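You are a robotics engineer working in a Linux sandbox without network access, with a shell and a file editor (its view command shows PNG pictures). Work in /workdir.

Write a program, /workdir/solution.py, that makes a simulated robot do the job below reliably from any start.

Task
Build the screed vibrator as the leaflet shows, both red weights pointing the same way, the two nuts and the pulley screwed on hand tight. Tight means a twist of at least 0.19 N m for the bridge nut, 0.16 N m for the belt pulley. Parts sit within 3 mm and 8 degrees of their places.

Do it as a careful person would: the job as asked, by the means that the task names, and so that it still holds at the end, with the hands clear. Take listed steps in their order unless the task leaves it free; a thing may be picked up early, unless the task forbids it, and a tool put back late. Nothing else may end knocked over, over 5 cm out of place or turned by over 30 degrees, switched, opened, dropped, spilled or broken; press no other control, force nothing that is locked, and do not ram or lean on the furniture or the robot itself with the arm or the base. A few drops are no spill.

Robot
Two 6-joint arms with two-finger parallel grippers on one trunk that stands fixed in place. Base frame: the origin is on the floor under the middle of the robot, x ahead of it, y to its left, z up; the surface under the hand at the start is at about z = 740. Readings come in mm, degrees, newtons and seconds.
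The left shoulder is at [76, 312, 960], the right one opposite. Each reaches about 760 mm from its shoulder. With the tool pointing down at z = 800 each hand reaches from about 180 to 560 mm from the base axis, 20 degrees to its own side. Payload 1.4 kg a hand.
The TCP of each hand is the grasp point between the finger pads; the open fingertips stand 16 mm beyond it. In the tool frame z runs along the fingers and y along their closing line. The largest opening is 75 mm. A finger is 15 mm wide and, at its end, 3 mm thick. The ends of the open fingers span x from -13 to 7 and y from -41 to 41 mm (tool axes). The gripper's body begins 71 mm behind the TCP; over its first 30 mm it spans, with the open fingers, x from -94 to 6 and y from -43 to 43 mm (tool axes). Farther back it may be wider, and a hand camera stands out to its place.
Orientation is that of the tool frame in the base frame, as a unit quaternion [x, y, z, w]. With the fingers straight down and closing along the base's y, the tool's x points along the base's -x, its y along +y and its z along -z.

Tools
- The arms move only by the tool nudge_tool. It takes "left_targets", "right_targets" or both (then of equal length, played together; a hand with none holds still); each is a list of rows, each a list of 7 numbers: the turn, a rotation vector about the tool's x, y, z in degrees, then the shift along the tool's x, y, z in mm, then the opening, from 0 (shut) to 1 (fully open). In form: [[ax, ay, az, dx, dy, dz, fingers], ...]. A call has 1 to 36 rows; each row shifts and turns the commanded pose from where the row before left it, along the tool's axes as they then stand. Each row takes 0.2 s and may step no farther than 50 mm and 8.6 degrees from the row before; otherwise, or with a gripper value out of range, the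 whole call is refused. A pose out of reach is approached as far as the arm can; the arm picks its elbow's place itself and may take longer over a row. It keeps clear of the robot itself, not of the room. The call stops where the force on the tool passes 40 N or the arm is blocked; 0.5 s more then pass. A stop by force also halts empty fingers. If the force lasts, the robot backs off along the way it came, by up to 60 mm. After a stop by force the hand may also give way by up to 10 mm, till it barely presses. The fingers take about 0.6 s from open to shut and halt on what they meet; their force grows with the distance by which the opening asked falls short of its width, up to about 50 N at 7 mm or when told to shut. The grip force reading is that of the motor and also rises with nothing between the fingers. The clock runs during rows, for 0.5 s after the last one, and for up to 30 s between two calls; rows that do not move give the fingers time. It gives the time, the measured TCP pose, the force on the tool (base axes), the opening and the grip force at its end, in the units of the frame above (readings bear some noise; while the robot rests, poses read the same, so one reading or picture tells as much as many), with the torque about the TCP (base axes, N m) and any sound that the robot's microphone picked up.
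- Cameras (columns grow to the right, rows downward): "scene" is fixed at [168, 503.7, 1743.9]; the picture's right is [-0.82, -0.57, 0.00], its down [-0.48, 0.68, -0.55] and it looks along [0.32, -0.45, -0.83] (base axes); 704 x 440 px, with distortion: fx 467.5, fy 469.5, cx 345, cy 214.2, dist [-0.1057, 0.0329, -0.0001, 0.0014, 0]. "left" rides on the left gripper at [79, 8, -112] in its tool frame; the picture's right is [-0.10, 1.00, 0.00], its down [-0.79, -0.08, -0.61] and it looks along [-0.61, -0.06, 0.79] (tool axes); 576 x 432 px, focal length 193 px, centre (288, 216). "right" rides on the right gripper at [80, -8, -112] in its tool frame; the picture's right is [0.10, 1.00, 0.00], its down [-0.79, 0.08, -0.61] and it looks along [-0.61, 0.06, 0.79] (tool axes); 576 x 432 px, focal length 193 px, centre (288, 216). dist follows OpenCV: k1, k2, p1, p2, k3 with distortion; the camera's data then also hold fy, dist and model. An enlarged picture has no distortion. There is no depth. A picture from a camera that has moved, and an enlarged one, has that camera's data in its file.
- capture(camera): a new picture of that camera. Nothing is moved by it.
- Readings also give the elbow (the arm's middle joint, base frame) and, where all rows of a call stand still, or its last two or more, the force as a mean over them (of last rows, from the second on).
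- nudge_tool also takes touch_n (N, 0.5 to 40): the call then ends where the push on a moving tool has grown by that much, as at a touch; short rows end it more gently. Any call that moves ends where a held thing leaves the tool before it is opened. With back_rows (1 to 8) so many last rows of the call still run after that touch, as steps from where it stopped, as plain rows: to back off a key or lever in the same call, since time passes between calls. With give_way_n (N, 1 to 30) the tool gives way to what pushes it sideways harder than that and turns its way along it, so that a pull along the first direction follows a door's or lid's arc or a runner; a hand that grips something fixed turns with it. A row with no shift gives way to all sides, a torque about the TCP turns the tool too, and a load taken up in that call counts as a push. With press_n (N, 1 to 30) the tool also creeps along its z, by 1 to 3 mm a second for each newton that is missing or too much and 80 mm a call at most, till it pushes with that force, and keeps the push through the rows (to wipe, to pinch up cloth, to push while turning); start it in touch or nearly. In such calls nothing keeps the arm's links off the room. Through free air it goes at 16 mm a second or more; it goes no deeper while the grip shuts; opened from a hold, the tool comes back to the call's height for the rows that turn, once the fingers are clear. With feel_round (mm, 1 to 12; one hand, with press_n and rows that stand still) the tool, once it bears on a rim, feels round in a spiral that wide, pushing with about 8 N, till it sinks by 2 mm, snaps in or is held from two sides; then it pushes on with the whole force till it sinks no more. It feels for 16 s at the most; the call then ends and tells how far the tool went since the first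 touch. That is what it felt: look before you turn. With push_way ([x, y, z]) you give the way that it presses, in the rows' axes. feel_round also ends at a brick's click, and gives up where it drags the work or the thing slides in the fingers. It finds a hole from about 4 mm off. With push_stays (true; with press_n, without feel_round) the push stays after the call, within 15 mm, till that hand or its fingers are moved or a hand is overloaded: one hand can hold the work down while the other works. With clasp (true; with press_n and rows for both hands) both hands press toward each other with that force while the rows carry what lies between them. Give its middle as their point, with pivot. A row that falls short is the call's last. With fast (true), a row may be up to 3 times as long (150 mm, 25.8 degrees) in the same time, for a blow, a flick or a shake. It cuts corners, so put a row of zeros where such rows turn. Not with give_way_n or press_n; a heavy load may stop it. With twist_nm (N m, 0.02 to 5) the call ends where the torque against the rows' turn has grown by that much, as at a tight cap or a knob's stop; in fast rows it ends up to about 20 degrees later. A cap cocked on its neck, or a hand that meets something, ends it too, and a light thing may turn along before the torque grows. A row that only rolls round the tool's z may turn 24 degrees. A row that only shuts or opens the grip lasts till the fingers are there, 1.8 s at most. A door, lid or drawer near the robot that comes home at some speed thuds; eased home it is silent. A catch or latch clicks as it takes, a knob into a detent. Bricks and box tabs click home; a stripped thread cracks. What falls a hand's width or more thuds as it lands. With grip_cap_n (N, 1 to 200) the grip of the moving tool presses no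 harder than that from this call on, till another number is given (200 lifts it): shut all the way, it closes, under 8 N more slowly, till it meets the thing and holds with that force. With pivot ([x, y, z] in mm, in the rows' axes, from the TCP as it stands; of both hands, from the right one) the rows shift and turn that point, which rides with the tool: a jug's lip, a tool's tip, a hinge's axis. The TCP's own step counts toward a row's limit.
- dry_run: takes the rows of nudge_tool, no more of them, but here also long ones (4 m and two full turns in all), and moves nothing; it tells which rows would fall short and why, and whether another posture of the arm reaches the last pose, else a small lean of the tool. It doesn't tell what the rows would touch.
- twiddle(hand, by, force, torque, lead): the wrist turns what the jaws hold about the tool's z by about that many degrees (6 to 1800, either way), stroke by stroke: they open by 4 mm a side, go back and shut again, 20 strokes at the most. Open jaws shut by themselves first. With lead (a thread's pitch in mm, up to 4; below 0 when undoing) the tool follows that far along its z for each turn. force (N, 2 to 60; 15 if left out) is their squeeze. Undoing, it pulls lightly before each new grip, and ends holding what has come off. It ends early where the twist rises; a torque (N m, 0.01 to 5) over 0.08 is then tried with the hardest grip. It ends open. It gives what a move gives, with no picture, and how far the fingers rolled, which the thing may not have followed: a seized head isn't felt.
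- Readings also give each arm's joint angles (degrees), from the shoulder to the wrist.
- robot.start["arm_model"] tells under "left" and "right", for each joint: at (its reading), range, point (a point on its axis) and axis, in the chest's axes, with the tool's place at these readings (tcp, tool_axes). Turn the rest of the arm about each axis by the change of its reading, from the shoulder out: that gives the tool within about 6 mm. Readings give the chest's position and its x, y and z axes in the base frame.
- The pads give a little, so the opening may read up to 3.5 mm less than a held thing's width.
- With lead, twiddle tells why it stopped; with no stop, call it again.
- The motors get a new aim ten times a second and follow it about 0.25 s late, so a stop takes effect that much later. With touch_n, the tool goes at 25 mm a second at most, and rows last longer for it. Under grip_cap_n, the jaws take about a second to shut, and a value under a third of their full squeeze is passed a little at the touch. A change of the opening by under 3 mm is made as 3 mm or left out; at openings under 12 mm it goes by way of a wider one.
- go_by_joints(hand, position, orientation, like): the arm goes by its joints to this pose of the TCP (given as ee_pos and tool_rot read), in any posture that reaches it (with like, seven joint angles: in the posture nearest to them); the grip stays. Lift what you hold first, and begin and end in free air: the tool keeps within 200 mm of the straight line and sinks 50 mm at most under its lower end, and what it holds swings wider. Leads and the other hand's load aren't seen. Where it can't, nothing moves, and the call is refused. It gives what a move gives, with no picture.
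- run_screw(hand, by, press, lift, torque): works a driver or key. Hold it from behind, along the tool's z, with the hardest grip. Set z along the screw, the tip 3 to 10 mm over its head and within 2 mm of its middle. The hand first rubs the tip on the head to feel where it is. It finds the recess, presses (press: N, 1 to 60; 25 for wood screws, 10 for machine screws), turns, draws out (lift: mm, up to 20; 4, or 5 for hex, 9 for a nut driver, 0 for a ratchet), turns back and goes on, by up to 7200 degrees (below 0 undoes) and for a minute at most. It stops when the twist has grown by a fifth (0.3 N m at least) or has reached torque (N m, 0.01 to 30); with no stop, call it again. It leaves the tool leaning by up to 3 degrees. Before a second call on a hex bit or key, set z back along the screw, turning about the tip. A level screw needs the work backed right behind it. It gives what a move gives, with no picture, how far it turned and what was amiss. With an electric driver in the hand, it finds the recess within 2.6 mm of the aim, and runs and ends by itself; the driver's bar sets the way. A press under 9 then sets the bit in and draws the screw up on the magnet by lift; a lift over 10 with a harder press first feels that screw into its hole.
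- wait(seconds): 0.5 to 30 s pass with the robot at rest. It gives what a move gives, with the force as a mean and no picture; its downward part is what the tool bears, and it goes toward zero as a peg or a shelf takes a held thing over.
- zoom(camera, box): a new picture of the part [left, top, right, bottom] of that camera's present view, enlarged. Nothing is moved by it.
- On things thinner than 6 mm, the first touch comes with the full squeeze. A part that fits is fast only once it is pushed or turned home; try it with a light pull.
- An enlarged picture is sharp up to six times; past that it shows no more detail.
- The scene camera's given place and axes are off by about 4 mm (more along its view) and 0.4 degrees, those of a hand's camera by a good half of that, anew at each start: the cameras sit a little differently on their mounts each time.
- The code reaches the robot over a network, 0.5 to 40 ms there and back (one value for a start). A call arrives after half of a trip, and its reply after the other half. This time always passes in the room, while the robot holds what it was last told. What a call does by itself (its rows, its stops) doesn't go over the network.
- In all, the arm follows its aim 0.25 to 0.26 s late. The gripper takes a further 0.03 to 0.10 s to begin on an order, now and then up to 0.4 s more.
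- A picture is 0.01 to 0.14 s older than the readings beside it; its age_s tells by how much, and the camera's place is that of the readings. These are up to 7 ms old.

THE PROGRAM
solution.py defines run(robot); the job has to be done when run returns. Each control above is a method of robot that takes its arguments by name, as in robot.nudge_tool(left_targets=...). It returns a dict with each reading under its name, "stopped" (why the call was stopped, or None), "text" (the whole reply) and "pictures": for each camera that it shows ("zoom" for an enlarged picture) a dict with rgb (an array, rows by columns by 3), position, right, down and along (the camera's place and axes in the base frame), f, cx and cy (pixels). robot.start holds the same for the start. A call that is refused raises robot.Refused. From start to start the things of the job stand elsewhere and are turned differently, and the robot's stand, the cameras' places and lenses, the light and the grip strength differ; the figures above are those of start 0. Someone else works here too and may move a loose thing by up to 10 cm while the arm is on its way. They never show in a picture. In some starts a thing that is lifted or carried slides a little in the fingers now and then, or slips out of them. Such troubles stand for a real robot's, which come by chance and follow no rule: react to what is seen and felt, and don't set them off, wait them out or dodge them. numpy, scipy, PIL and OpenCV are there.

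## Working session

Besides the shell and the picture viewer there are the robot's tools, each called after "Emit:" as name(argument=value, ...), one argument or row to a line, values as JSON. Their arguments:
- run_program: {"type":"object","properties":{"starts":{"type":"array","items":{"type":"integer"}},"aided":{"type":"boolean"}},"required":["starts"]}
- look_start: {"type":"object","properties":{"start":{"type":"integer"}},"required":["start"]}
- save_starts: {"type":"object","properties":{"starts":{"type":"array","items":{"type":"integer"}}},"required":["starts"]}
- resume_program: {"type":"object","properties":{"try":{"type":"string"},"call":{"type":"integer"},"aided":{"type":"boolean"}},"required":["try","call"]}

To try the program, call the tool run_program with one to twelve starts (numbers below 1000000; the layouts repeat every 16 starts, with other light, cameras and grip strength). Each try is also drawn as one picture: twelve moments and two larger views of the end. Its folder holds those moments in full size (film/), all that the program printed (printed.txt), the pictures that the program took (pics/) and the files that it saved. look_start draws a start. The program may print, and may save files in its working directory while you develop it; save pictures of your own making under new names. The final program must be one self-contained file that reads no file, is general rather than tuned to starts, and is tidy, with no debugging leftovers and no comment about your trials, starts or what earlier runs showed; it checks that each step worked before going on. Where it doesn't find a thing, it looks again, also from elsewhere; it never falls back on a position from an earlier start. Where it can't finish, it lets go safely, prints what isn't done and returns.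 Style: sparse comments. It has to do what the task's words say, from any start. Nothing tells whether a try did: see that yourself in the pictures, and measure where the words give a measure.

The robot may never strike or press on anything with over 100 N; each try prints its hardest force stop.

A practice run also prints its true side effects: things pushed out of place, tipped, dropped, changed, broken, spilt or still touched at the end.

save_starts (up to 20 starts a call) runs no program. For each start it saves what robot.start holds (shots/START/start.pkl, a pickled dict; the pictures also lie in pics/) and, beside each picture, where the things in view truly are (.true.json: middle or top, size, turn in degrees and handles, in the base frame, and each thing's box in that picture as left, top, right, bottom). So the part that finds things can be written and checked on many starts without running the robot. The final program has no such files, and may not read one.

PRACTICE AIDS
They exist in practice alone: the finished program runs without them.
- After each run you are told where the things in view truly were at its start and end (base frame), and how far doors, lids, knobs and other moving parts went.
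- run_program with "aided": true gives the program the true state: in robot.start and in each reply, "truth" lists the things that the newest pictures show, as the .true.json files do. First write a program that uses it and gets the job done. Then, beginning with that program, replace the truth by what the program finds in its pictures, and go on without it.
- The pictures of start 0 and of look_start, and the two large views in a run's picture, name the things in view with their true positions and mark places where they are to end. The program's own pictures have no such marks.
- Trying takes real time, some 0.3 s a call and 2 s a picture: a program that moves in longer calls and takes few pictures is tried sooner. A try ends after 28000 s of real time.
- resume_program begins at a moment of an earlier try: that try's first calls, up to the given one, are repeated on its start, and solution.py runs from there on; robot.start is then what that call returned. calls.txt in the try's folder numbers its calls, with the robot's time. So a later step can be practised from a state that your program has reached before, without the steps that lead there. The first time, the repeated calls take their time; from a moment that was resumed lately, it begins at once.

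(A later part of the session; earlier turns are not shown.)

View /workdir/v/m.png

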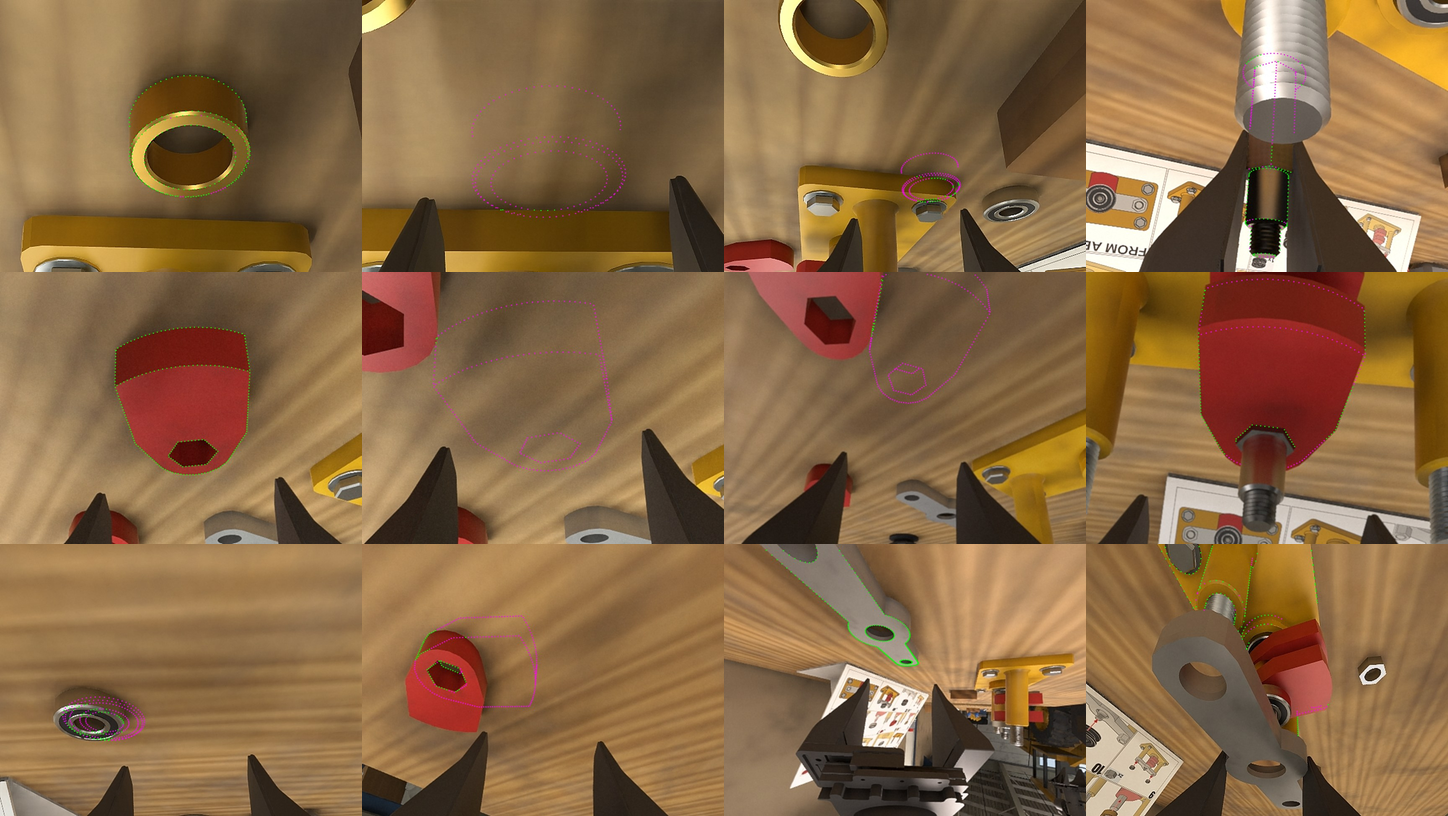

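```bash
cd /workdir; wc -l src/*.py dev/*.py; cat src/a_geo.py src/b_shapes.py
```

```text
   157 src/a_geo.py
   309 src/b_shapes.py
   141 src/c_vision.py
   215 src/d_hand.py
   255 src/e_bench.py
   192 src/f_survey.py
   230 src/g_plan.py
   193 src/h_skills.py
   464 src/i_job.py
     7 dev/c.py
    34 dev/cal0.py
     7 dev/calls.py
    15 dev/cam0.py
    14 dev/data.py
    88 dev/dbg.py
    21 dev/e1.py
    17 dev/e2.py
    33 dev/e3.py
    24 dev/e4.py
     5 dev/ed.py
    29 dev/err1.py
    33 dev/explib.py
    19 dev/fing0.py
    32 dev/fing1.py
    55 dev/fitbase.py
    47 dev/fitparts.py
    14 dev/full.py
    73 dev/kin.py
    20 dev/kin0.py
  2244 dev/lib.py
    16 dev/m1.py
    20 dev/m2.py
    11 dev/m3.py
    22 dev/m4.py
    96 dev/m5.py
    10 dev/m6.py
    17 dev/off.py
    23 dev/stiff.py
    20 dev/t1.py
    19 dev/t10.py
    23 dev/t11.py
     3 dev/t12.py
    20 dev/t13.py
     9 dev/t14.py
     7 dev/t15.py
     5 dev/t16.py
    13 dev/t17.py
     7 dev/t18.py
    48 dev/t2.py
    14 dev/t3.py
     9 dev/t4.py
    15 dev/t5.py
    18 dev/t6.py
     7 dev/t7.py
     7 dev/t8.py
    19 dev/t9.py
    20 dev/trk.py
   177 dev/vis.py
    78 dev/x.py
  5740 total
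"""Assembles the screed vibrator with two soft arms, guided by their hand cameras.

Poses are 4x4 matrices in mm and degrees. The arms' joint offsets are calibrated on the
fixed base plate, and every fine move is corrected from edge fits of the parts' outlines.
"""
from contextlib import suppress
from dataclasses import dataclass, replace
from itertools import permutations, product, takewhile

import cv2
import numpy as np
from scipy.optimize import least_squares
from scipy.spatial import ConvexHull
from scipy.spatial.transform import Rotation

SIDE = {"left": 1, "right": -1}
NOMINAL_BENCH = 740.0
UP = np.array([0.0, 0.0, 1.0])


class Trouble(Exception):
    """A step did not work out."""


# ---------------------------------------------------------------- frames and kinematics

def cos_sin(angle):
    return np.cos(np.radians(angle)), np.sin(np.radians(angle))


def rx(angle):
    c, s = cos_sin(angle)
    return np.array([[1, 0, 0], [0, c, -s], [0, s, c]])


def ry(angle):
    c, s = cos_sin(angle)
    return np.array([[c, 0, s], [0, 1, 0], [-s, 0, c]])


def rz(angle):
    c, s = cos_sin(angle)
    return np.array([[c, -s, 0], [s, c, 0], [0, 0, 1]])


def rot(vector):
    return cv2.Rodrigues(np.radians(np.asarray(vector, float)))[0]


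def rotvec(T):
    return Rotation.from_matrix(T[:3, :3]).as_rotvec(degrees=True)


def frame(R=None, p=(0, 0, 0)):
    T = np.eye(4)
    if R is not None:
        T[:3, :3] = R
    T[:3, 3] = p
    return T


def shift(x=0.0, y=0.0, z=0.0):
    return frame(p=(x, y, z))


def spin(angle):
    return frame(rz(angle))


def inv(T):
    return frame(T[:3, :3].T, -T[:3, :3].T @ T[:3, 3])


def apply(T, points):
    return np.asarray(points, float) @ T[:3, :3].T + T[:3, 3]


def norm(v):
    return float(np.linalg.norm(v))


def wrap(angle, period=360):
    return (angle + period / 2) % period - period / 2


def bearing_of(v):
    return float(np.degrees(np.arctan2(v[1], v[0])))


def lean_of(T):
    return float(np.degrees(np.arccos(np.clip(T[2, 2], -1, 1))))


def upright(T):
    axis = np.cross(T[:3, 2], UP)
    return frame(rot(axis / max(norm(axis), 1e-9) * lean_of(T)) @ T[:3, :3], T[:3, 3])


def about(point, R):
    return shift(*point) @ frame(R) @ shift(*np.negative(point))


def tool_axes(heading, tilt, roll=0):
    """Fingers down, then tilted to point along the heading; the camera trails."""
    return rz(heading) @ ry(180 - tilt) @ rz(roll)


def between(A, B, step, turn):
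    """Poses from A (left out) to B, at most step and turn apart."""
    D = inv(A) @ B
    v = rotvec(D)
    n = int(max(1, np.ceil(norm(D[:3, 3]) / step), np.ceil(norm(v) / turn)))
    return [A @ frame(rot(v * i / n), D[:3, 3] * i / n) for i in range(1, n + 1)]


UPPER_ARM, FOREARM, WRIST, HAND = 264.0, np.array([-60.0, 0, 245]), 74.0, np.array([44, 0, 166.4])


def shoulder(side):
    return np.array([60.0, 300.0 * side, 960.0])


def forward(side, q):
    pitch = ry(q[1] + q[2] + q[3])
    R = pitch @ rx(q[4]) @ rz(q[5])
    p = (20, 0, 0) + UPPER_ARM * ry(q[1])[:, 2] + ry(q[1] + q[2]) @ FOREARM + WRIST * pitch[:, 2] + R @ HAND
    return frame(rz(q[0]), shoulder(side)) @ frame(R, p)


def inverse(side, T):
    """Joint angles for a tool pose; beyond reach the elbow comes out straight."""
    w = T[:3, 3] - T[:3, :3] @ HAND - shoulder(side)
    swing = bearing_of(w)
    M = rz(-swing) @ T[:3, :3]
    pitch = np.arctan2(M[0, 2], M[2, 2]) % (2 * np.pi)
    r, z = np.hypot(w[0], w[1]) - 20 - WRIST * np.sin(pitch), w[2] - WRIST * np.cos(pitch)
    fore = norm(FOREARM)
    bend = np.arccos(np.clip((r * r + z * z - UPPER_ARM ** 2 - fore ** 2) / (2 * UPPER_ARM * fore), -1, 1))
    lift = np.arctan2(r, z) - np.arctan2(fore * np.sin(bend), UPPER_ARM + fore * np.cos(bend))
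    elbow = bend + np.arctan2(-FOREARM[0], FOREARM[2])
    rest = lift, elbow, pitch - lift - elbow, -np.arcsin(np.clip(M[1, 2], -1, 1)), np.arctan2(M[1, 0], M[1, 1])
    return np.array([swing, *np.degrees(rest)])


def joint_margin(side, q):
    low, high = (-66, -80, 24, -85, -82, -114), (140, 112, 165, 85, 82, 114)
    q = q * (side, 1, 1, 1, 1, 1)
    return float(min((q - low).min(), (high - q).min()))


def reachable(side, T):
    """The pose itself, or one near it that keeps the joints off their ends."""
    q = inverse(side, T)
    allowed = np.clip(q, (-145, -86, 17, -87, -87, -117), (145, 116, 173, 87, 87, 117))
    return T if (q == allowed).all() else forward(side, allowed)


# ---------------------------------------------------------------- shapes

def arc(radius, start, stop, count):
    return radius * np.column_stack(cos_sin(np.linspace(start, stop, count)))


def hexagon(flats, turn=0):
    return arc(flats / np.sqrt(3), turn, turn + 300, 6)


def rounded(hx, hy, radius):
    corner = arc(radius, 0, 90, 5) + (hx - radius, hy - radius)
    return np.vstack([corner, corner[::-1] * (-1, 1), -corner, corner[::-1] * (1, -1)])


class Outline:
    """A circle (given by its radius) or a convex polygon around the origin."""

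    def __init__(self, form):
        self.radius = float(form) if np.isscalar(form) else None
        self.xy = arc(form, 0, 352.5, 48) if self.radius else np.array(form, float)
        self.sides = np.roll(self.xy, -1, 0) - self.xy
        self.lengths = np.hypot(*self.sides.T)
        self.extent = np.hypot(*self.xy.T).max()
        dense = self.along(self.lengths.sum() / 400)[0]
        angles = np.arctan2(dense[:, 1], dense[:, 0])
        self.polar = np.sort(angles), np.hypot(*dense.T)[np.argsort(angles)]

    def along(self, step):
        ends = np.r_[0, np.cumsum(self.lengths)]
        n = max(12, int(ends[-1] / step))
        if self.radius:
            unit = arc(1, 0, 360 - 360 / n, n)
            return self.radius * unit, unit[:, ::-1] * (-1, 1)
        t = (np.arange(n) + 0.5) / n * ends[-1]
        i = np.searchsorted(ends, t) - 1
        way = self.sides[i] / self.lengths[i, None]
        return self.xy[i] + way * (t - ends[i])[:, None], way

    def depth(self, x, y):
        return (self.radius or np.interp(np.arctan2(y, x), *self.polar)) - np.hypot(x, y)


class Solid:
    """Upright prism. Edges to fit: t(op), b(ottom), s(ides), and the bore's top (i) and bottom (j)."""

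    def __init__(self, form, z0, z1, bore=None, at=(0, 0), edges="tbsij", step=1.5):
        self.outer, self.bore = Outline(form), None if bore is None else Outline(bore)
        self.z0, self.z1, self.at, self.edges, self.step = z0, z1, np.array(at, float), edges, step
        points, ways = [np.zeros((0, 3))], [np.zeros((0, 3))]
        for key, outline, z in (("t", self.outer, z1), ("b", self.outer, z0), ("i", self.bore, z1), ("j", self.bore, z0)):
            if key in edges and outline:
                p, d = outline.along(step)
                points.append(np.c_[p + self.at, np.full(len(p), z)])
                ways.append(np.c_[d, np.zeros(len(p))])
        self.points, self.ways = np.vstack(points), np.vstack(ways)
        rim = self.outer.along(9)[0] + self.at
        self.surface = np.vstack([np.c_[rim, np.full(len(rim), z)] for z in np.linspace(z0, z1, int((z1 - z0) / 15) + 2)])

    def samples(self, eye):
        if "s" not in self.edges:
            return self.points, self.ways
        e, xy = eye[:2] - self.at, self.outer.xy
        if self.outer.radius:
            half = np.degrees(np.arccos(min(1, self.outer.radius / max(norm(e), 1e-6))))
            xy = arc(self.outer.radius, bearing_of(e) - half, bearing_of(e) + half, 2)
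        elif len(xy) != 6:
            seen = np.arctan2((xy - e) @ (-e[1], e[0]), (e - xy) @ e)
            xy = xy[[seen.argmin(), seen.argmax()]]
        n = max(2, int((self.z1 - self.z0) / self.step))
        z = self.z0 + (np.arange(n) + 0.5) / n * (self.z1 - self.z0)
        sides = np.c_[np.repeat(xy + self.at, n, 0), np.tile(z, len(xy))]
        return np.vstack([self.points, sides]), np.vstack([self.ways, np.tile(UP, (len(sides), 1))])

    def hides(self, points, eye):
        ray = eye - points
        rise = np.where(abs(ray[:, 2]) < 1e-6, 1e-6, ray[:, 2])
        ta, tb = (self.z0 + 0.15 - points[:, 2]) / rise, (self.z1 - 0.15 - points[:, 2]) / rise
        p, run = points[:, :2] - self.at, (ray[:, :2] ** 2).sum(1) + 1e-9
        middle = -(p * ray[:, :2]).sum(1) / run
        miss = ((p + middle[:, None] * ray[:, :2]) ** 2).sum(1)
        half = np.sqrt(np.maximum(0, self.outer.extent ** 2 - miss) / run)
        t0 = np.maximum(np.clip(np.minimum(ta, tb), 0, 1), middle - half)
        t1 = np.minimum(np.clip(np.maximum(ta, tb), 0, 1), middle + half)
        k, hidden = np.flatnonzero(t1 > t0), np.zeros(len(points), bool)
        if len(k):
            t = t0[k, None] + (t1 - t0)[k, None] * np.linspace(0, 1, 9)
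            x, y = p[k, :1] + t * ray[k, :1], p[k, 1:] + t * ray[k, 1:2]
            inside = self.outer.depth(x, y) > 0.25
            if self.bore:
                inside &= self.bore.depth(x, y) < -0.25
            hidden[k] = inside.any(1)
        return hidden


class Moved:
    """A solid in another pose."""

    def __init__(self, body, pose):
        self.body, self.pose, self.surface = body, pose, apply(pose, body.surface)

    def samples(self, eye):
        points, ways = self.body.samples(apply(inv(self.pose), eye))
        return apply(self.pose, points), ways @ self.pose[:3, :3].T

    def hides(self, points, eye):
        return self.body.hides(apply(inv(self.pose), points), apply(inv(self.pose), eye))


class Wire:
    """A polyline of edges that hides nothing."""

    def __init__(self, corners, step=1.2):
        corners = np.array(corners, float)
        sides = np.diff(corners, axis=0)
        lengths = np.linalg.norm(sides, axis=1)
        counts = np.maximum(4, lengths / step).astype(int)
        self.points = np.vstack([a + d * (np.arange(n)[:, None] + 0.5) / n for a, d, n in zip(corners, sides, counts)])
        self.ways = np.repeat(sides / lengths[:, None], counts, 0)

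    def samples(self, eye):
        return self.points, self.ways

    def hides(self, points, eye):
        return np.zeros(len(points), bool)


class Hull:
    """A convex body that only hides."""

    def __init__(self, corners):
        self.surface = np.array(corners, float)
        self.planes = np.unique(ConvexHull(corners).equations.round(6), axis=0)

    def hides(self, points, eye):
        a = points @ self.planes[:, :3].T + self.planes[:, 3]
        b = self.planes[:, :3] @ eye + self.planes[:, 3]
        t = a / np.where(a == b, 1e-9, a - b)
        enter = np.where((a > 0) & (b <= 0), t, 0).max(1)
        leave = np.where((a <= 0) & (b > 0), t, 1).min(1)
        return (enter < leave) & ~((a > 0) & (b > 0)).any(1)


def box(hx, hy, z0, z1, radius=0.0, at=(0, 0)):
    """An obstacle with rounded upright edges: pose, half sizes, radius."""
    return shift(*at, (z0 + z1) / 2), (hx, hy, (z1 - z0) / 2), radius


def drum(radius, z0, z1, at=(0, 0)):
    return box(radius, radius, z0, z1, radius, at)


@dataclass(eq=False)
class Kind:
    name: str
    shape: list
    boxes: list
    height: float
    period: int = 0          # turn that maps it onto itself; 0 if round
    width: float = 0.0       # between the fingers
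    tip: float = 3.0         # height of the fingertips on it
    grip_at: tuple = (0, 0)
    grip_turns: tuple = ()   # headings of the hand, in its axes; any if empty
    tilts: tuple = (-16, -8, 8, 15, 22, 29, 36, 42, 48)
    middle: tuple = (0, 0)
    sure: float = 0.62       # quality of a fit that identifies it

    def __post_init__(self):
        self.surface = np.vstack([body.surface for body in self.shape])
        self.radius = np.hypot(*(self.surface[:, :2] - self.middle).T).max()


POST_Y, STUD_TOP, BRIDGE_LEVEL, SEAT_FLOOR = 72.0, 118.7, 89.8, 18.8
SHAFT_LEVEL, SHAFT_TOP = 19.0, 121.0
POSTS = [(0, -POST_Y), (0, POST_Y)]


def base_shape():
    shape = [Solid(rounded(50, 100, 8.6), 0, 11.7, edges="tb", step=4),
             Solid(26.9, 11.7, 24.7, bore=20.35, edges="tbi", step=3),
             Solid(20.35, 11.7, SEAT_FLOOR, bore=10.9, edges="ti", step=3)]
    shape += [Solid(12.1, 11.7, 12.7, at=at, edges="t", step=3) for at in product((-35, 35), (-82, 82))]
    for at in POSTS:
        shape += [Solid(12.9, 17.7, BRIDGE_LEVEL, at=at, edges="ts", step=3),
                  Solid(15.9, 11.7, 12.7, at=at, edges="b", step=4),
                  Solid(7.9, BRIDGE_LEVEL, STUD_TOP - 1.5, at=at, edges="bs", step=2),
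                  Solid(6.4, STUD_TOP - 1.5, STUD_TOP, at=at, edges="t", step=2)]
    return shape


def bridge_shape():
    corner = arc(12, 0, 90, 4) + (4, 4)
    arm = np.vstack([corner, [(-54, 16), (-54, -16)], corner[::-1] * (1, -1)])
    shape = [Solid(26.87, 0, 14, bore=12.85, edges="ti", step=2),
             *(Solid(arm * s, 0, 14, bore=8.47, at=(POST_Y * s, 0), edges="ti", step=2) for s in (-1, 1))]
    for body, other in permutations(shape, 2):
        outside = other.outer.depth(*(body.points[:, :2] - other.at).T) < 0
        body.points, body.ways = body.points[outside], body.ways[outside]
    return shape


WEIGHT_OUTLINE = np.vstack([[(24, -11.8)], arc(18.07, 30, 150, 7), [(-24, -11.8)], arc(52, 242.5, 297.5, 9)])
SIXTHS = tuple(range(0, 360, 60))

BASE = Kind("base", base_shape(),
            [box(50, 100, 0, 13, 8), drum(27, 0, 24.7), *(drum(7, 0, 22, at) for at in product((-35, 35), (-82, 82))),
             *(drum(13, 0, BRIDGE_LEVEL, at) for at in POSTS), *(drum(8, 0, STUD_TOP, at) for at in POSTS)], 11.7, 180)
BEARING = Kind("bearing",
               [Solid(20, 0, 11.15, bore=8.7, edges="t", step=2), Solid(18.86, 11.15, 12, bore=9.3, edges="t", step=2),
                Solid(16.75, 11.9, 12, bore=12.03, edges="ti"), Solid(11.5, 11.15, 12, bore=9.28, edges="i")],
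               [drum(20, 0, 12)], 12, width=40, tip=5)
SHAFT = Kind("shaft",
             [Solid(8.35, 0, 12, edges=""), Solid(15, 12, 17.2, edges="t"), Solid(14.3, 17.2, 17.9, edges=""),
              Solid(hexagon(19.1), 17.9, 69.1, edges="tbs"), Solid(8.35, 69.1, 89.8, edges="tbs"),
              Solid(5.9, 90.8, 100.5, edges="s"), Solid(4.42, 100.5, 102, edges="t")],
             [drum(15, 0, 18), drum(11, 0, 69), drum(8.5, 0, 102)], 102, 60, width=19.1, tip=52, grip_turns=SIXTHS,
             tilts=(8, 15, 22, 29, 36, 44, 52, 60), sure=0.55)
LAID_DOWN = frame(ry(95), (0, 0, 11.5)) @ shift(z=-58)
LYING_SHAFT = Kind("shaft",
                   [Moved(body, LAID_DOWN) for body in
                    (Solid(8.35, 0.8, 12, edges="bs"), Solid(15, 12, 17.2, edges="tbs"), Solid(10.7, 17.9, 69.1, edges="s"),
                     Solid(8.35, 69.1, 89.8, edges="ts"), Solid(5.9, 90.8, 101, edges="ts"))],
                   [(LAID_DOWN @ T, half, radius) for T, half, radius in SHAFT.boxes], 30, 360,
                   width=20.5, grip_turns=(0, 180), tilts=(-32, -26, 8, 22, 36, 42), middle=(-7, 0), sure=0.58)
WEIGHT = Kind("weight", [Solid(WEIGHT_OUTLINE, 0, 18, bore=hexagon(19.67))],
              [box(24, 21, 0, 18, 4, (0, -31)), drum(18.1, 0, 18)], 18, 360,
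              width=48, tip=4, grip_at=(0, -24), grip_turns=(90, 270), middle=(0, -17))
SPACER = Kind("spacer", [Solid(16, 0.56, 12.35, bore=11.6, edges="tb"), Solid(15.37, 12.35, 13, bore=12.15, edges="ti")],
              [drum(16, 0, 13)], 13, width=32)
BRIDGE = Kind("bridge", bridge_shape(), [box(88, 16, 0, 14, 12), drum(27, 0, 14)], 14, 180,
              width=53.8, grip_turns=tuple(a + b for a in (0, 180) for b in (0, -12, 12, -24, 24)))
NUT = Kind("nut", [Solid(hexagon(24), 0, 13, bore=8.23, edges="ti", step=1)], [drum(13.5, 0, 13)], 13, 60,
           width=24, tip=4, grip_turns=SIXTHS, sure=0.76)
PULLEY = Kind("pulley",
              [Solid(28, 0.4, 4.4, edges="tbs"), Solid(18, 4.4, 15.4, edges=""), Solid(28, 15.4, 19.4, bore=22, edges="bs"),
               Solid(27.5, 19.4, 20, bore=22, edges="ti"), Solid(22, 16, 17, edges=""), Solid(11, 17, 20, bore=6.34, edges="ti")],
              [drum(28, 0, 20)], 20, width=56, tip=2)
BLOCK = Kind("block", [Solid(rounded(40, 40, 4.3), 0, 30, bore=9, edges="tbi", step=2.5)], [box(40, 40, 0, 30)], 30, 90)
PARTS_LIST = {"bearing": 2, "shaft": 1, "weight": 2, "spacer": 1, "bridge": 1, "nut": 2, "pulley": 1}


# ---------------------------------------------------------------- the gripper

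FULL_OPENING = 75.0
FINGER_LEVELS = (15.0, -13.0, -37.0, -47.0, -63.0)
FINGER_BACK = (-7.5, -40.0, -68.0, -94.0, -94.0)
FINGER_THICKNESS = (3.0, 7.6, 17.5, 24.0, 34.0)
FINGER_FRONT = 6.2
PAD = np.array([-1.0, 0.0, 9.0])
TIP_CORNERS = np.array(list(product((5.9, -7.4), (-2.8, 2.8), [14.8])))


def finger_edges(opening):
    corners = np.array([(5.8, 17.2, -36), (5.8, 7.56, -12.7), (5.9, 2.7, 14.6), (5.9, 0, 14.6), (-7.4, 0, 14.6), (-38.1, 0, -29)])
    return [Wire((corners + (0, opening / 2 + 0.1, 0)) * (1, s, 1)) for s in (-1, 1)]


def gripper_hulls(opening):
    sections = [np.array(list(product((back - 1, FINGER_FRONT + 0.5), (opening / 2, opening / 2 + thick + 1), [z + 0.3])))
                for z, back, thick in zip(FINGER_LEVELS, FINGER_BACK, FINGER_THICKNESS)]
    hulls = [Hull(np.vstack([sections[i], sections[j]]) * (1, s, 1)) for i, j in ((0, 1), (1, 4)) for s in (-1, 1)]
    return hulls + [Hull(list(product((-94, 10), (-46, 46), (-62, -104)))), Hull(list(product((-76, -10), (-32, 32), (-104, -240))))]


def shell(xs, ys, zs, step):
    axes = [np.linspace(a, b, int(abs(b - a) / step) + 2) for a, b in (xs, ys, zs)]
    grid = np.array(list(product(*axes)))
    return grid[((grid == grid.min(0)) | (grid == grid.max(0))).any(1)]


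def finger_cloud():
    slices = []
    for z in (15, 11, 7, 2, -4, -11, -19, -28, -37, -47, -55):
        back, thick = (np.interp(-z, np.negative(FINGER_LEVELS), v) for v in (FINGER_BACK, FINGER_THICKNESS))
        slices.append(np.c_[np.unique(shell((back, FINGER_FRONT), (0, thick), (0, 0), 7 if z > 0 else 12)[:, :2], axis=0)])
        slices[-1] = np.c_[slices[-1], np.full(len(slices[-1]), z)]
    return np.vstack(slices)


FINGER_CLOUD = finger_cloud()
BODY_CLOUD = np.vstack([shell((-94, 8), (-43, 43), (-64, -101), 13), shell((-76, -12), (-32, 32), (-110, -250), 33),
                        shell((0, 70), (-8, 8), (-118, -134), 17), shell((72, 100), (-22, 22), (-106, -138), 15)])
ABOVE_TIPS = np.r_[np.tile(FINGER_CLOUD[:, 2] < -10, 2), np.ones(len(BODY_CLOUD), bool)]


def gripper_cloud(opening):
    finger = FINGER_CLOUD + (0, opening / 2, 0)
    return np.vstack([finger, finger * (1, -1, 1), BODY_CLOUD])


class Obstacles:
    def __init__(self, boxes, floor):
        poses, halves, radii = zip(*boxes)
        self.into, self.floor = np.array([inv(T) for T in poses]), floor
        self.half, self.radius = np.array(halves, float)[:, None], np.array(radii, float)[:, None]

    def gaps(self, points, pick=slice(None)):
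        into, radius = self.into[pick], self.radius[pick]
        d = abs(points @ into[:, :3, :3].transpose(0, 2, 1) + into[:, None, :3, 3]) - self.half[pick]
        x, y = d[..., 0] + radius, d[..., 1] + radius
        flat = np.hypot(np.maximum(x, 0), np.maximum(y, 0)) + np.minimum(np.maximum(x, y), 0) - radius
        return np.hypot(np.maximum(flat, 0), np.maximum(d[..., 2], 0)) + np.minimum(np.maximum(flat, d[..., 2]), 0)

    def clearance(self, points, enough=40.0):
        middle = (points.min(0) + points.max(0)) / 2
        near = self.gaps(middle[None])[:, 0] < np.linalg.norm(points - middle, axis=1).max() + enough
        return float(self.gaps(points, near).min(initial=enough))
```

```bash
cd /workdir; cat src/c_vision.py src/d_hand.py
```

```text
# ---------------------------------------------------------------- edge fitting

@dataclass
class Fit:
    pose: np.ndarray     # in the camera's frame
    quality: float       # share of the expected edges that are there
    seen: float = 0.0    # share of the unobstructed edges that are in view


def hidden_by(shape, points, eye):
    return np.any([body.hides(points, eye) for body in shape], 0)


def disc(radius, cell, levels=(0,)):
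    axis = np.arange(-int(radius / cell), int(radius / cell) + 1) * cell
    grid = np.stack(np.meshgrid(axis, axis, levels), -1).reshape(-1, 3)
    return grid[np.hypot(grid[:, 0], grid[:, 1]) <= radius + cell / 2]


class View:
    """A picture; poses of things are in the camera's frame."""

    def __init__(self, picture):
        self.rgb, self.f = picture["rgb"], picture["f"]
        self.centre = np.array([picture["cx"], picture["cy"]]) - 0.5
        self.size = np.array(self.rgb.shape[1::-1])
        axes = np.array([picture["right"], picture["down"], picture["along"]], float).T
        self.told = frame(Rotation.from_matrix(axes).as_matrix(), picture["position"])
        self.image = cv2.GaussianBlur(np.sqrt(self.rgb.astype(np.float32) + 8) * 16, (0, 0), 0.8)
        self.blockers, self.joints, self.hand = [], None, None

    def pixels(self, X):
        return self.f * X[..., :2] / np.maximum(X[..., 2:], 1e-3) + self.centre

    def covers(self, X):
        uv = self.pixels(X)
        return (X[..., 2] > 20) & ((uv > 3) & (uv < self.size - 4)).all(-1)

    def shows(self, X, others=()):
        keep = self.covers(X)
        for shape, T in (*others, *self.blockers):
            keep[keep] = ~hidden_by(shape, apply(inv(T), X[keep]), inv(T)[:3, 3])
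        return keep

    def sample(self, uv, image=None):
        uv = uv.astype(np.float32)
        return cv2.remap(self.image if image is None else image, uv[..., 0], uv[..., 1],
                         cv2.INTER_LINEAR, borderMode=cv2.BORDER_REPLICATE)

    def silhouette(self, things, grow=0):
        mask = np.zeros(self.rgb.shape[:2], np.uint8)
        for shape, T in things:
            for X in (apply(T, body.surface) for body in shape):
                if X[:, 2].min() > 10:
                    cv2.fillConvexPoly(mask, cv2.convexHull(self.pixels(X).round().astype(np.int32)), 1)
        return cv2.dilate(mask, np.ones((2 * grow + 1,) * 2)) > 0

    def edges(self, shape, T, others=()):
        """Visible edge points and directions of a shape, and the share of them that nothing else hides."""
        eye = inv(T)[:3, 3]
        points, ways = (np.vstack(a) for a in zip(*(body.samples(eye) for body in shape)))
        sight = (eye - points) / np.linalg.norm(eye - points, axis=1)[:, None]
        own = ~hidden_by(shape, points, eye) & (abs((sight * ways).sum(1)) < 0.98)
        keep = self.shows(apply(T, points[own]), others)
        return points[own][keep], ways[own][keep], keep.sum() / max(1, own.sum())

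    def match(self, uv, normals, sigma):
        """Offset along each normal to the likeliest edge, and its weight."""
        reach = int(2.5 * sigma + 2)
        k = np.arange(-reach, reach + 0.1, 0.5)
        line, along = uv[:, None] + k[:, None] * normals[:, None], normals[:, None, ::-1] * (1, -1)
        profile = sum(self.sample(line + o * along) for o in (-1.5, 0, 1.5)) / 3
        slope = np.linalg.norm(profile[:, 2:] - profile[:, :-2], axis=2)
        a, b, c = slope[:, :-2], slope[:, 1:-1], slope[:, 2:]
        peak = (b >= a) & (b > c)
        at = np.where(peak, k[2:-2] + 0.25 * (a - c) / np.minimum(a - 2 * b + c, -1e-6), 0)
        weight = peak * b * b / (b * b + 100) * np.exp(-0.5 * (at / sigma) ** 2)
        best = np.arange(len(uv)), weight.argmax(1)
        return at[best], weight[best]

    def refine(self, shape, T, spread, sigmas=(5, 4, 3, 2, 1.5, 1, 1), others=(), prior=None):
        """Fits a pose to the edges; spread is its prior's sigmas (turns, shifts) in the shape's axes."""
        prior, stiffness = T if prior is None else prior, np.diag(1 / np.square(np.array(spread, float)))
        for sigma in sigmas:
            points, ways, seen = self.edges(shape, T, others)
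            if len(points) < 12:
                return Fit(T, 0.0)
            X = apply(T, points)
            uv = self.pixels(X)
            normals = (self.pixels(X + 0.2 * ways @ T[:3, :3].T) - uv)[:, ::-1] * (1, -1)
            normals /= np.linalg.norm(normals, axis=1)[:, None] + 1e-9
            offset, weight = self.match(uv, normals, sigma)
            pull = np.c_[normals, -(normals * X[:, :2]).sum(1) / X[:, 2]] * self.f / X[:, 2:] @ T[:3, :3]
            J, E, x = np.c_[np.radians(np.cross(points, pull)), pull], inv(T) @ prior, np.zeros(6)
            back = stiffness @ np.r_[rotvec(E), E[:3, 3]]
            for _ in range(4):
                w = weight / (1 + ((offset - J @ x) / (0.5 * sigma)) ** 2) / (1 + sigma) ** 2
                x = np.linalg.solve(J.T @ (J * w[:, None]) + stiffness, J.T @ (w * offset) + back)
            T = T @ frame(rot(x[:3]), x[3:])
        return Fit(T, float(np.mean(np.minimum(1, 2 * weight) * (abs(offset - J @ x) < 1))), seen)

    def directions(self, coarse):
        """Edge directions at a coarser scale, as complex numbers with the doubled angle."""
        small = cv2.resize(self.image, None, fx=1 / coarse, fy=1 / coarse, interpolation=cv2.INTER_AREA)
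        gx, gy = (cv2.Sobel(small, cv2.CV_32F, *d, scale=0.125) for d in ((1, 0), (0, 1)))
        xx, yy, xy = (gx * gx).sum(2), (gy * gy).sum(2), (gx * gy).sum(2)
        doubled = cv2.GaussianBlur(np.dstack([yy - xx, -2 * xy]) / (xx + yy + 150)[..., None], (0, 0), 0.8)
        return np.pad(doubled[..., 0] + 1j * doubled[..., 1], 1)

    def scan(self, shape, poses, moves, coarse, others=(), count=3):
        """Tries each of the poses at each of the shifts; gives the best ones."""
        directions, moves, found = self.directions(coarse), np.asarray(moves, np.float32), []
        for T in poses:
            points, ways, _ = self.edges(shape, T, others)
            if len(points) < 12:
                continue
            pick = np.linspace(0, len(points) - 1, min(len(points), 100)).astype(int)
            X = apply(T, points[pick]).astype(np.float32)
            along = (self.pixels(X + 0.2 * ways[pick] @ T[:3, :3].T) - self.pixels(X)) @ (1, 1j)
            scale = np.float32(self.f / coarse) / np.maximum(X[:, 2] + moves[:, 2:], 1)
            u, v = (np.clip((X[:, k] + moves[:, k:k + 1]) * scale + np.float32((self.centre[k] + 0.5) / coarse + 1),
                            0, directions.shape[1 - k] - 1).astype(np.int32) for k in (0, 1))
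            score = (directions[v, u] @ np.exp(-2j * np.angle(along)).astype(np.complex64)).real / len(X)
            for _ in range(min(len(moves), count if len(poses) < 4 else 1)):
                best = score.argmax()
                found.append((float(score[best]), shift(*moves[best]) @ T))
                score[np.linalg.norm(moves - moves[best], axis=1) < 4 * coarse * X[:, 2].mean() / self.f] = -1
        return [T for _, T in sorted(found, key=lambda hit: -hit[0])[:count]]

    def find(self, shape, poses, moves, cell, spread, others=(), count=3):
        """The best fit among the poses and shifts, which lie about a cell apart."""
        coarse = max(1.0, cell * self.f / apply(poses[0], np.vstack([body.surface for body in shape]))[:, 2].mean())
        sigmas = (*np.geomspace(np.clip(1.5 * coarse, 3, 9), 1, 7), 1)
        fits = [self.refine(shape, T, spread, sigmas, others) for T in self.scan(shape, poses, moves, coarse, others, count)]
        return max(fits, key=lambda fit: fit.quality, default=Fit(poses[0], 0.0))

    def locate(self, kind, guess, radius, spread, turns=(0,), lifts=(0,), cell=0.7, others=(), count=3):
        """Finds a thing that stands about like guess, within radius and at one of the turns and lifts."""
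        middle = shift(*kind.middle)
        poses = [guess @ middle @ spin(turn) @ inv(middle) for turn in turns]
        return self.find(kind.shape, poses, disc(radius, cell, lifts) @ guess[:3, :3].T, cell, spread, others, count)
# ---------------------------------------------------------------- one arm

STIFFNESS = np.array([80, 80, 80, 10, 10, 10]) * 1000 * np.radians(1) ** 2    # N mm per square degree


class Hand:
    """An arm with its gripper and camera. Poses are true ones unless they are called readings."""

    def __init__(self, robot, name):
        self.robot, self.name, self.side = robot, name, SIDE[name]
        self.note(robot.start)
        self.command, self.jaws = self.reading, FULL_OPENING
        self.mount = inv(self.reading) @ View(robot.start["pictures"][name]).told
        self.eye, self.flange, self.offsets = self.mount, np.eye(4), np.zeros(6)
        self.fix = np.eye(4)      # what the last picture of the base adds to the model
        self.held = None
        self.parked, self.resting = False, True

    def note(self, reply):
        n = self.name
        if n + "_ee_pos" in reply:
            self.reading = frame(Rotation.from_quat(reply[n + "_tool_rot"]).as_matrix(), reply[n + "_ee_pos"])
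            self.opening = reply[n + "_opening"]
            self.force, self.torque = np.array(reply[n + "_ft_force"]), np.array(reply[n + "_torque"])

    def model(self, joints):
        return forward(self.side, joints + self.offsets) @ self.flange

    def pose(self):
        return self.fix @ self.model(inverse(self.side, self.reading))

    def joints_for(self, T):
        return inverse(self.side, inv(self.fix) @ T @ inv(self.flange)) - self.offsets

    def reading_for(self, T):
        return forward(self.side, self.joints_for(T))

    def margin(self, T):
        return joint_margin(self.side, self.joints_for(T))

    def rows(self, readings):
        """Rows at the controller's resolution; the command follows them."""
        rows = []
        for target in readings:
            D = inv(self.command) @ target
            turn, step = rotvec(D).round(2), D[:3, 3].round(1)
            self.command = self.command @ frame(rot(turn), step)
            rows.append([float(v) for v in (*turn, *step, self.jaws / FULL_OPENING)])
        return rows

    def play(self, readings, **options):
        """Commands these readings row by row; tells why the arm stopped early, if it did."""
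        self.parked, self.resting = False, False
        readings = [reachable(self.side, T) for T in readings]
        path = [T for A, B in zip([self.command, *readings], readings) for T in between(A, B, 45, 8.3)]
        for i in range(0, len(path), 36):
            before = self.command
            try:
                reply = self.robot.nudge_tool(**{self.name + "_targets": self.rows(path[i:i + 36])}, **options)
            except self.robot.Refused as refusal:
                self.command = before
                raise Trouble(f"a move was refused ({refusal})") from None
            self.note(reply)
            if "out of reach" in reply["text"]: log("REACH", [l[:200] for l in reply["text"].split("\n") if "out of reach" in l])  #DBG
            if stopped := reply["stopped"]:
                self.command = self.reading
                if "torque" not in stopped: log("stopped", self.name, stopped[:110])  #DBG
                if self.held and "left the tool" in stopped:
                    raise Trouble(f"the {self.held.kind.name} slipped out")
                return stopped
        return None

    def rest(self):
        """Waits till the soft arm has stopped swinging."""
        for _ in range(6):
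            if self.resting:
                break
            before = self.reading
            self.note(self.robot.wait(seconds=0.5))
            change = inv(before) @ self.reading
            self.resting = norm(change[:3, 3]) < 0.5 and norm(rotvec(change)) < 0.15
            if not self.resting: log("swinging", norm(change[:3, 3]), norm(rotvec(change)))  #DBG

    def drive(self, postures, **options):
        return self.play([forward(self.side, q) for q in postures], **options)

    def jacobian(self, q, point):
        """How a point of the tool moves per degree of each joint."""
        return np.array([apply(self.fix @ self.model(q + e), point) - apply(self.fix @ self.model(q - e), point)
                         for e in np.eye(6) / 2]).T

    def leaning(self, q, point, force):
        """The joints' command with which, standing at q, a point of the tool pushes with this force."""
        return q + self.jacobian(q, point).T @ force / STIFFNESS

    def push(self, point, force):
        start, end = inverse(self.side, self.command), self.leaning(inverse(self.side, self.reading), point, force)
        return self.drive([start + (end - start) * min(1, k / 4) for k in range(1, 7)])

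    def slide(self, move, step=12.0):
        """Moves by a displacement given in the room's axes, keeping the command's lead."""
        here = self.pose()
        lead = self.reading @ inv(self.command)
        return self.play([inv(lead) @ self.reading_for(T) for T in between(here, move @ here, step, 6)])

    def lower(self, point, way, most, force):
        """Moves a point of the tool along a way till it is held back with about this force, or has gone that far."""
        J = self.jacobian(inverse(self.side, self.reading), point).T @ way
        give = J @ (J / STIFFNESS)
        start, sent, gone = apply(self.pose(), point), 0.0, 0.0
        while gone < most and sent - gone < force * give + 1.5:
            step = np.clip(2.5 * give, 3, 10)
            if self.slide(shift(*(step * way)), 3.5):
                break
            sent, gone = sent + step, (apply(self.pose(), point) - start) @ way
        return gone

    def turn(self, centre, angle, rise=0.0, step=8.0, down=0.0, aside=0.0, **options):
        """Turns about the upright through the centre, pushing down and along the jaws' closing line."""
        n = int(np.ceil(abs(angle) / step))
        poses = [shift(z=rise * i / n) @ about(centre, rz(angle * i / n)) @ self.pose() for i in [*range(1, n + 1), n]]
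        return self.drive([self.leaning(self.joints_for(T), PAD, aside * T[:3, 1] - down * UP) for T in poses], **options)

    def pull(self, point, move, down):
        """Draws a point of the tool along while it bears down."""
        self.push(point, -down * UP)
        poses = between(self.pose(), shift(*move) @ self.pose(), 5, 5)
        return self.drive([self.leaning(self.joints_for(T), point, -down * UP) for T in poses + poses[-1:]])

    def heading(self):
        return bearing_of(self.pose()[:, 1]) - 90

    def error(self, goal, point=(0, 0, 0)):
        """How far a point of the tool and the tool's axes are from where the goal has them."""
        self.rest()
        here = self.pose()
        return apply(goal, point) - apply(here, point), rotvec(goal @ inv(here))

    def lead(self):
        return inverse(self.side, self.command) - inverse(self.side, self.reading)

    def swoop(self, joints, rise):
        """Comes down to a command always by the same path, which makes the joints' lag repeat."""
        end, aside = forward(self.side, joints), rz(joints[0])[:, 1] * 0.35
        corners = [self.command, shift(*(rise * (UP + aside))) @ end, shift(z=rise / 2) @ end, end]
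        return self.play([T for A, B, step in zip(corners, corners[1:], (14, 5, 4)) for T in between(A, B, step, 4)])

    def settle(self, goal, within=1.0, tries=5, step=12.0):
        for _ in range(tries):
            miss, turn = self.error(goal)
            if norm(miss) < within and norm(turn) < within:
                return True
            if self.slide(goal @ inv(self.pose()), step):
                return False
        return norm(self.error(goal)[0]) < 2 * within

    def swing(self, waypoints):
        """Goes through joint waypoints."""
        path, q = [], inverse(self.side, self.command)
        for target in waypoints:
            for n in range(1, 400):
                leg = [forward(self.side, q + (target - q) * i / n) for i in range(n + 1)]
                steps = [inv(A) @ B for A, B in zip(leg, leg[1:])]
                if all(norm(D[:3, 3]) < 36 and np.trace(D[:3, :3]) > 1 + 2 * cos_sin(7.5)[0] for D in steps):
                    break
            path, q = path + leg[1:], target
        return self.play(path + path[-1:] * 2)

    def set_jaws(self, width):
        self.jaws = float(np.clip(width, 0, FULL_OPENING))
        self.play([self.command] * 2)

    def grips(self, kind):
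        return abs(self.opening - kind.width + 1) < 4

    def view_of(self, picture):
        view = View(picture)
        view.hand, view.joints = self, inverse(self.side, view.told @ inv(self.mount))
        view.blockers = [(gripper_hulls(self.opening), inv(self.eye))]
        if self.held:
            view.blockers.append((self.held.kind.shape, inv(self.eye) @ self.held.in_hand))
        return view

    def zoom(self, left, top, width):
        width = int(np.clip(width, 96, 576)) // 4 * 4
        left, top = int(np.clip(left, 0, 576 - width)), int(np.clip(top, 0, 432 - width * 3 // 4))
        self.rest()
        reply = self.robot.zoom(camera=self.name, box=[left, top, left + width, top + width * 3 // 4])
        return self.view_of(reply["pictures"]["zoom"])

    def look(self, point, radius):
        """A picture enlarged around a ball in the room."""
        self.rest()
        X = apply(inv(self.pose() @ self.eye), point)
        u, v = (288, 216) + 193.4 * X[:2] / max(X[2], 20)
        width = np.clip(2.7 * 193.4 * radius * norm(X) / max(X[2], 20) ** 2, 96, 576)
        return self.zoom(u - width / 2, v - width * 3 / 8, width)

    def camera(self, view):
        return self.fix @ self.model(view.joints) @ self.eye

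    def find_fingers(self):
        """Places the camera relative to the fingertips."""
        view, start = self.zoom(180, 135, 216), inv(self.mount)
        view.blockers = []
        nudges = [np.zeros(3), *(3.5 * s * axis for axis in np.eye(3) for s in (-1, 1))]
        fit = max((view.refine(finger_edges(self.opening), start @ shift(*d), (0.1, 0.1, 0.1, 4, 4, 4),
                               (8, 6, 4, 3, 2, 1.5, 1, 1), prior=start) for d in nudges), key=lambda f: f.quality)
        log("fingers", self.name, fit.quality, (self.mount @ fit.pose)[:3, 3])  #DBG
        keep("fingers", view, finger_edges(self.opening), fit.pose)  #DBG
        if fit.quality > 0.5:
            self.eye = inv(fit.pose)
        return fit.quality > 0.5
```

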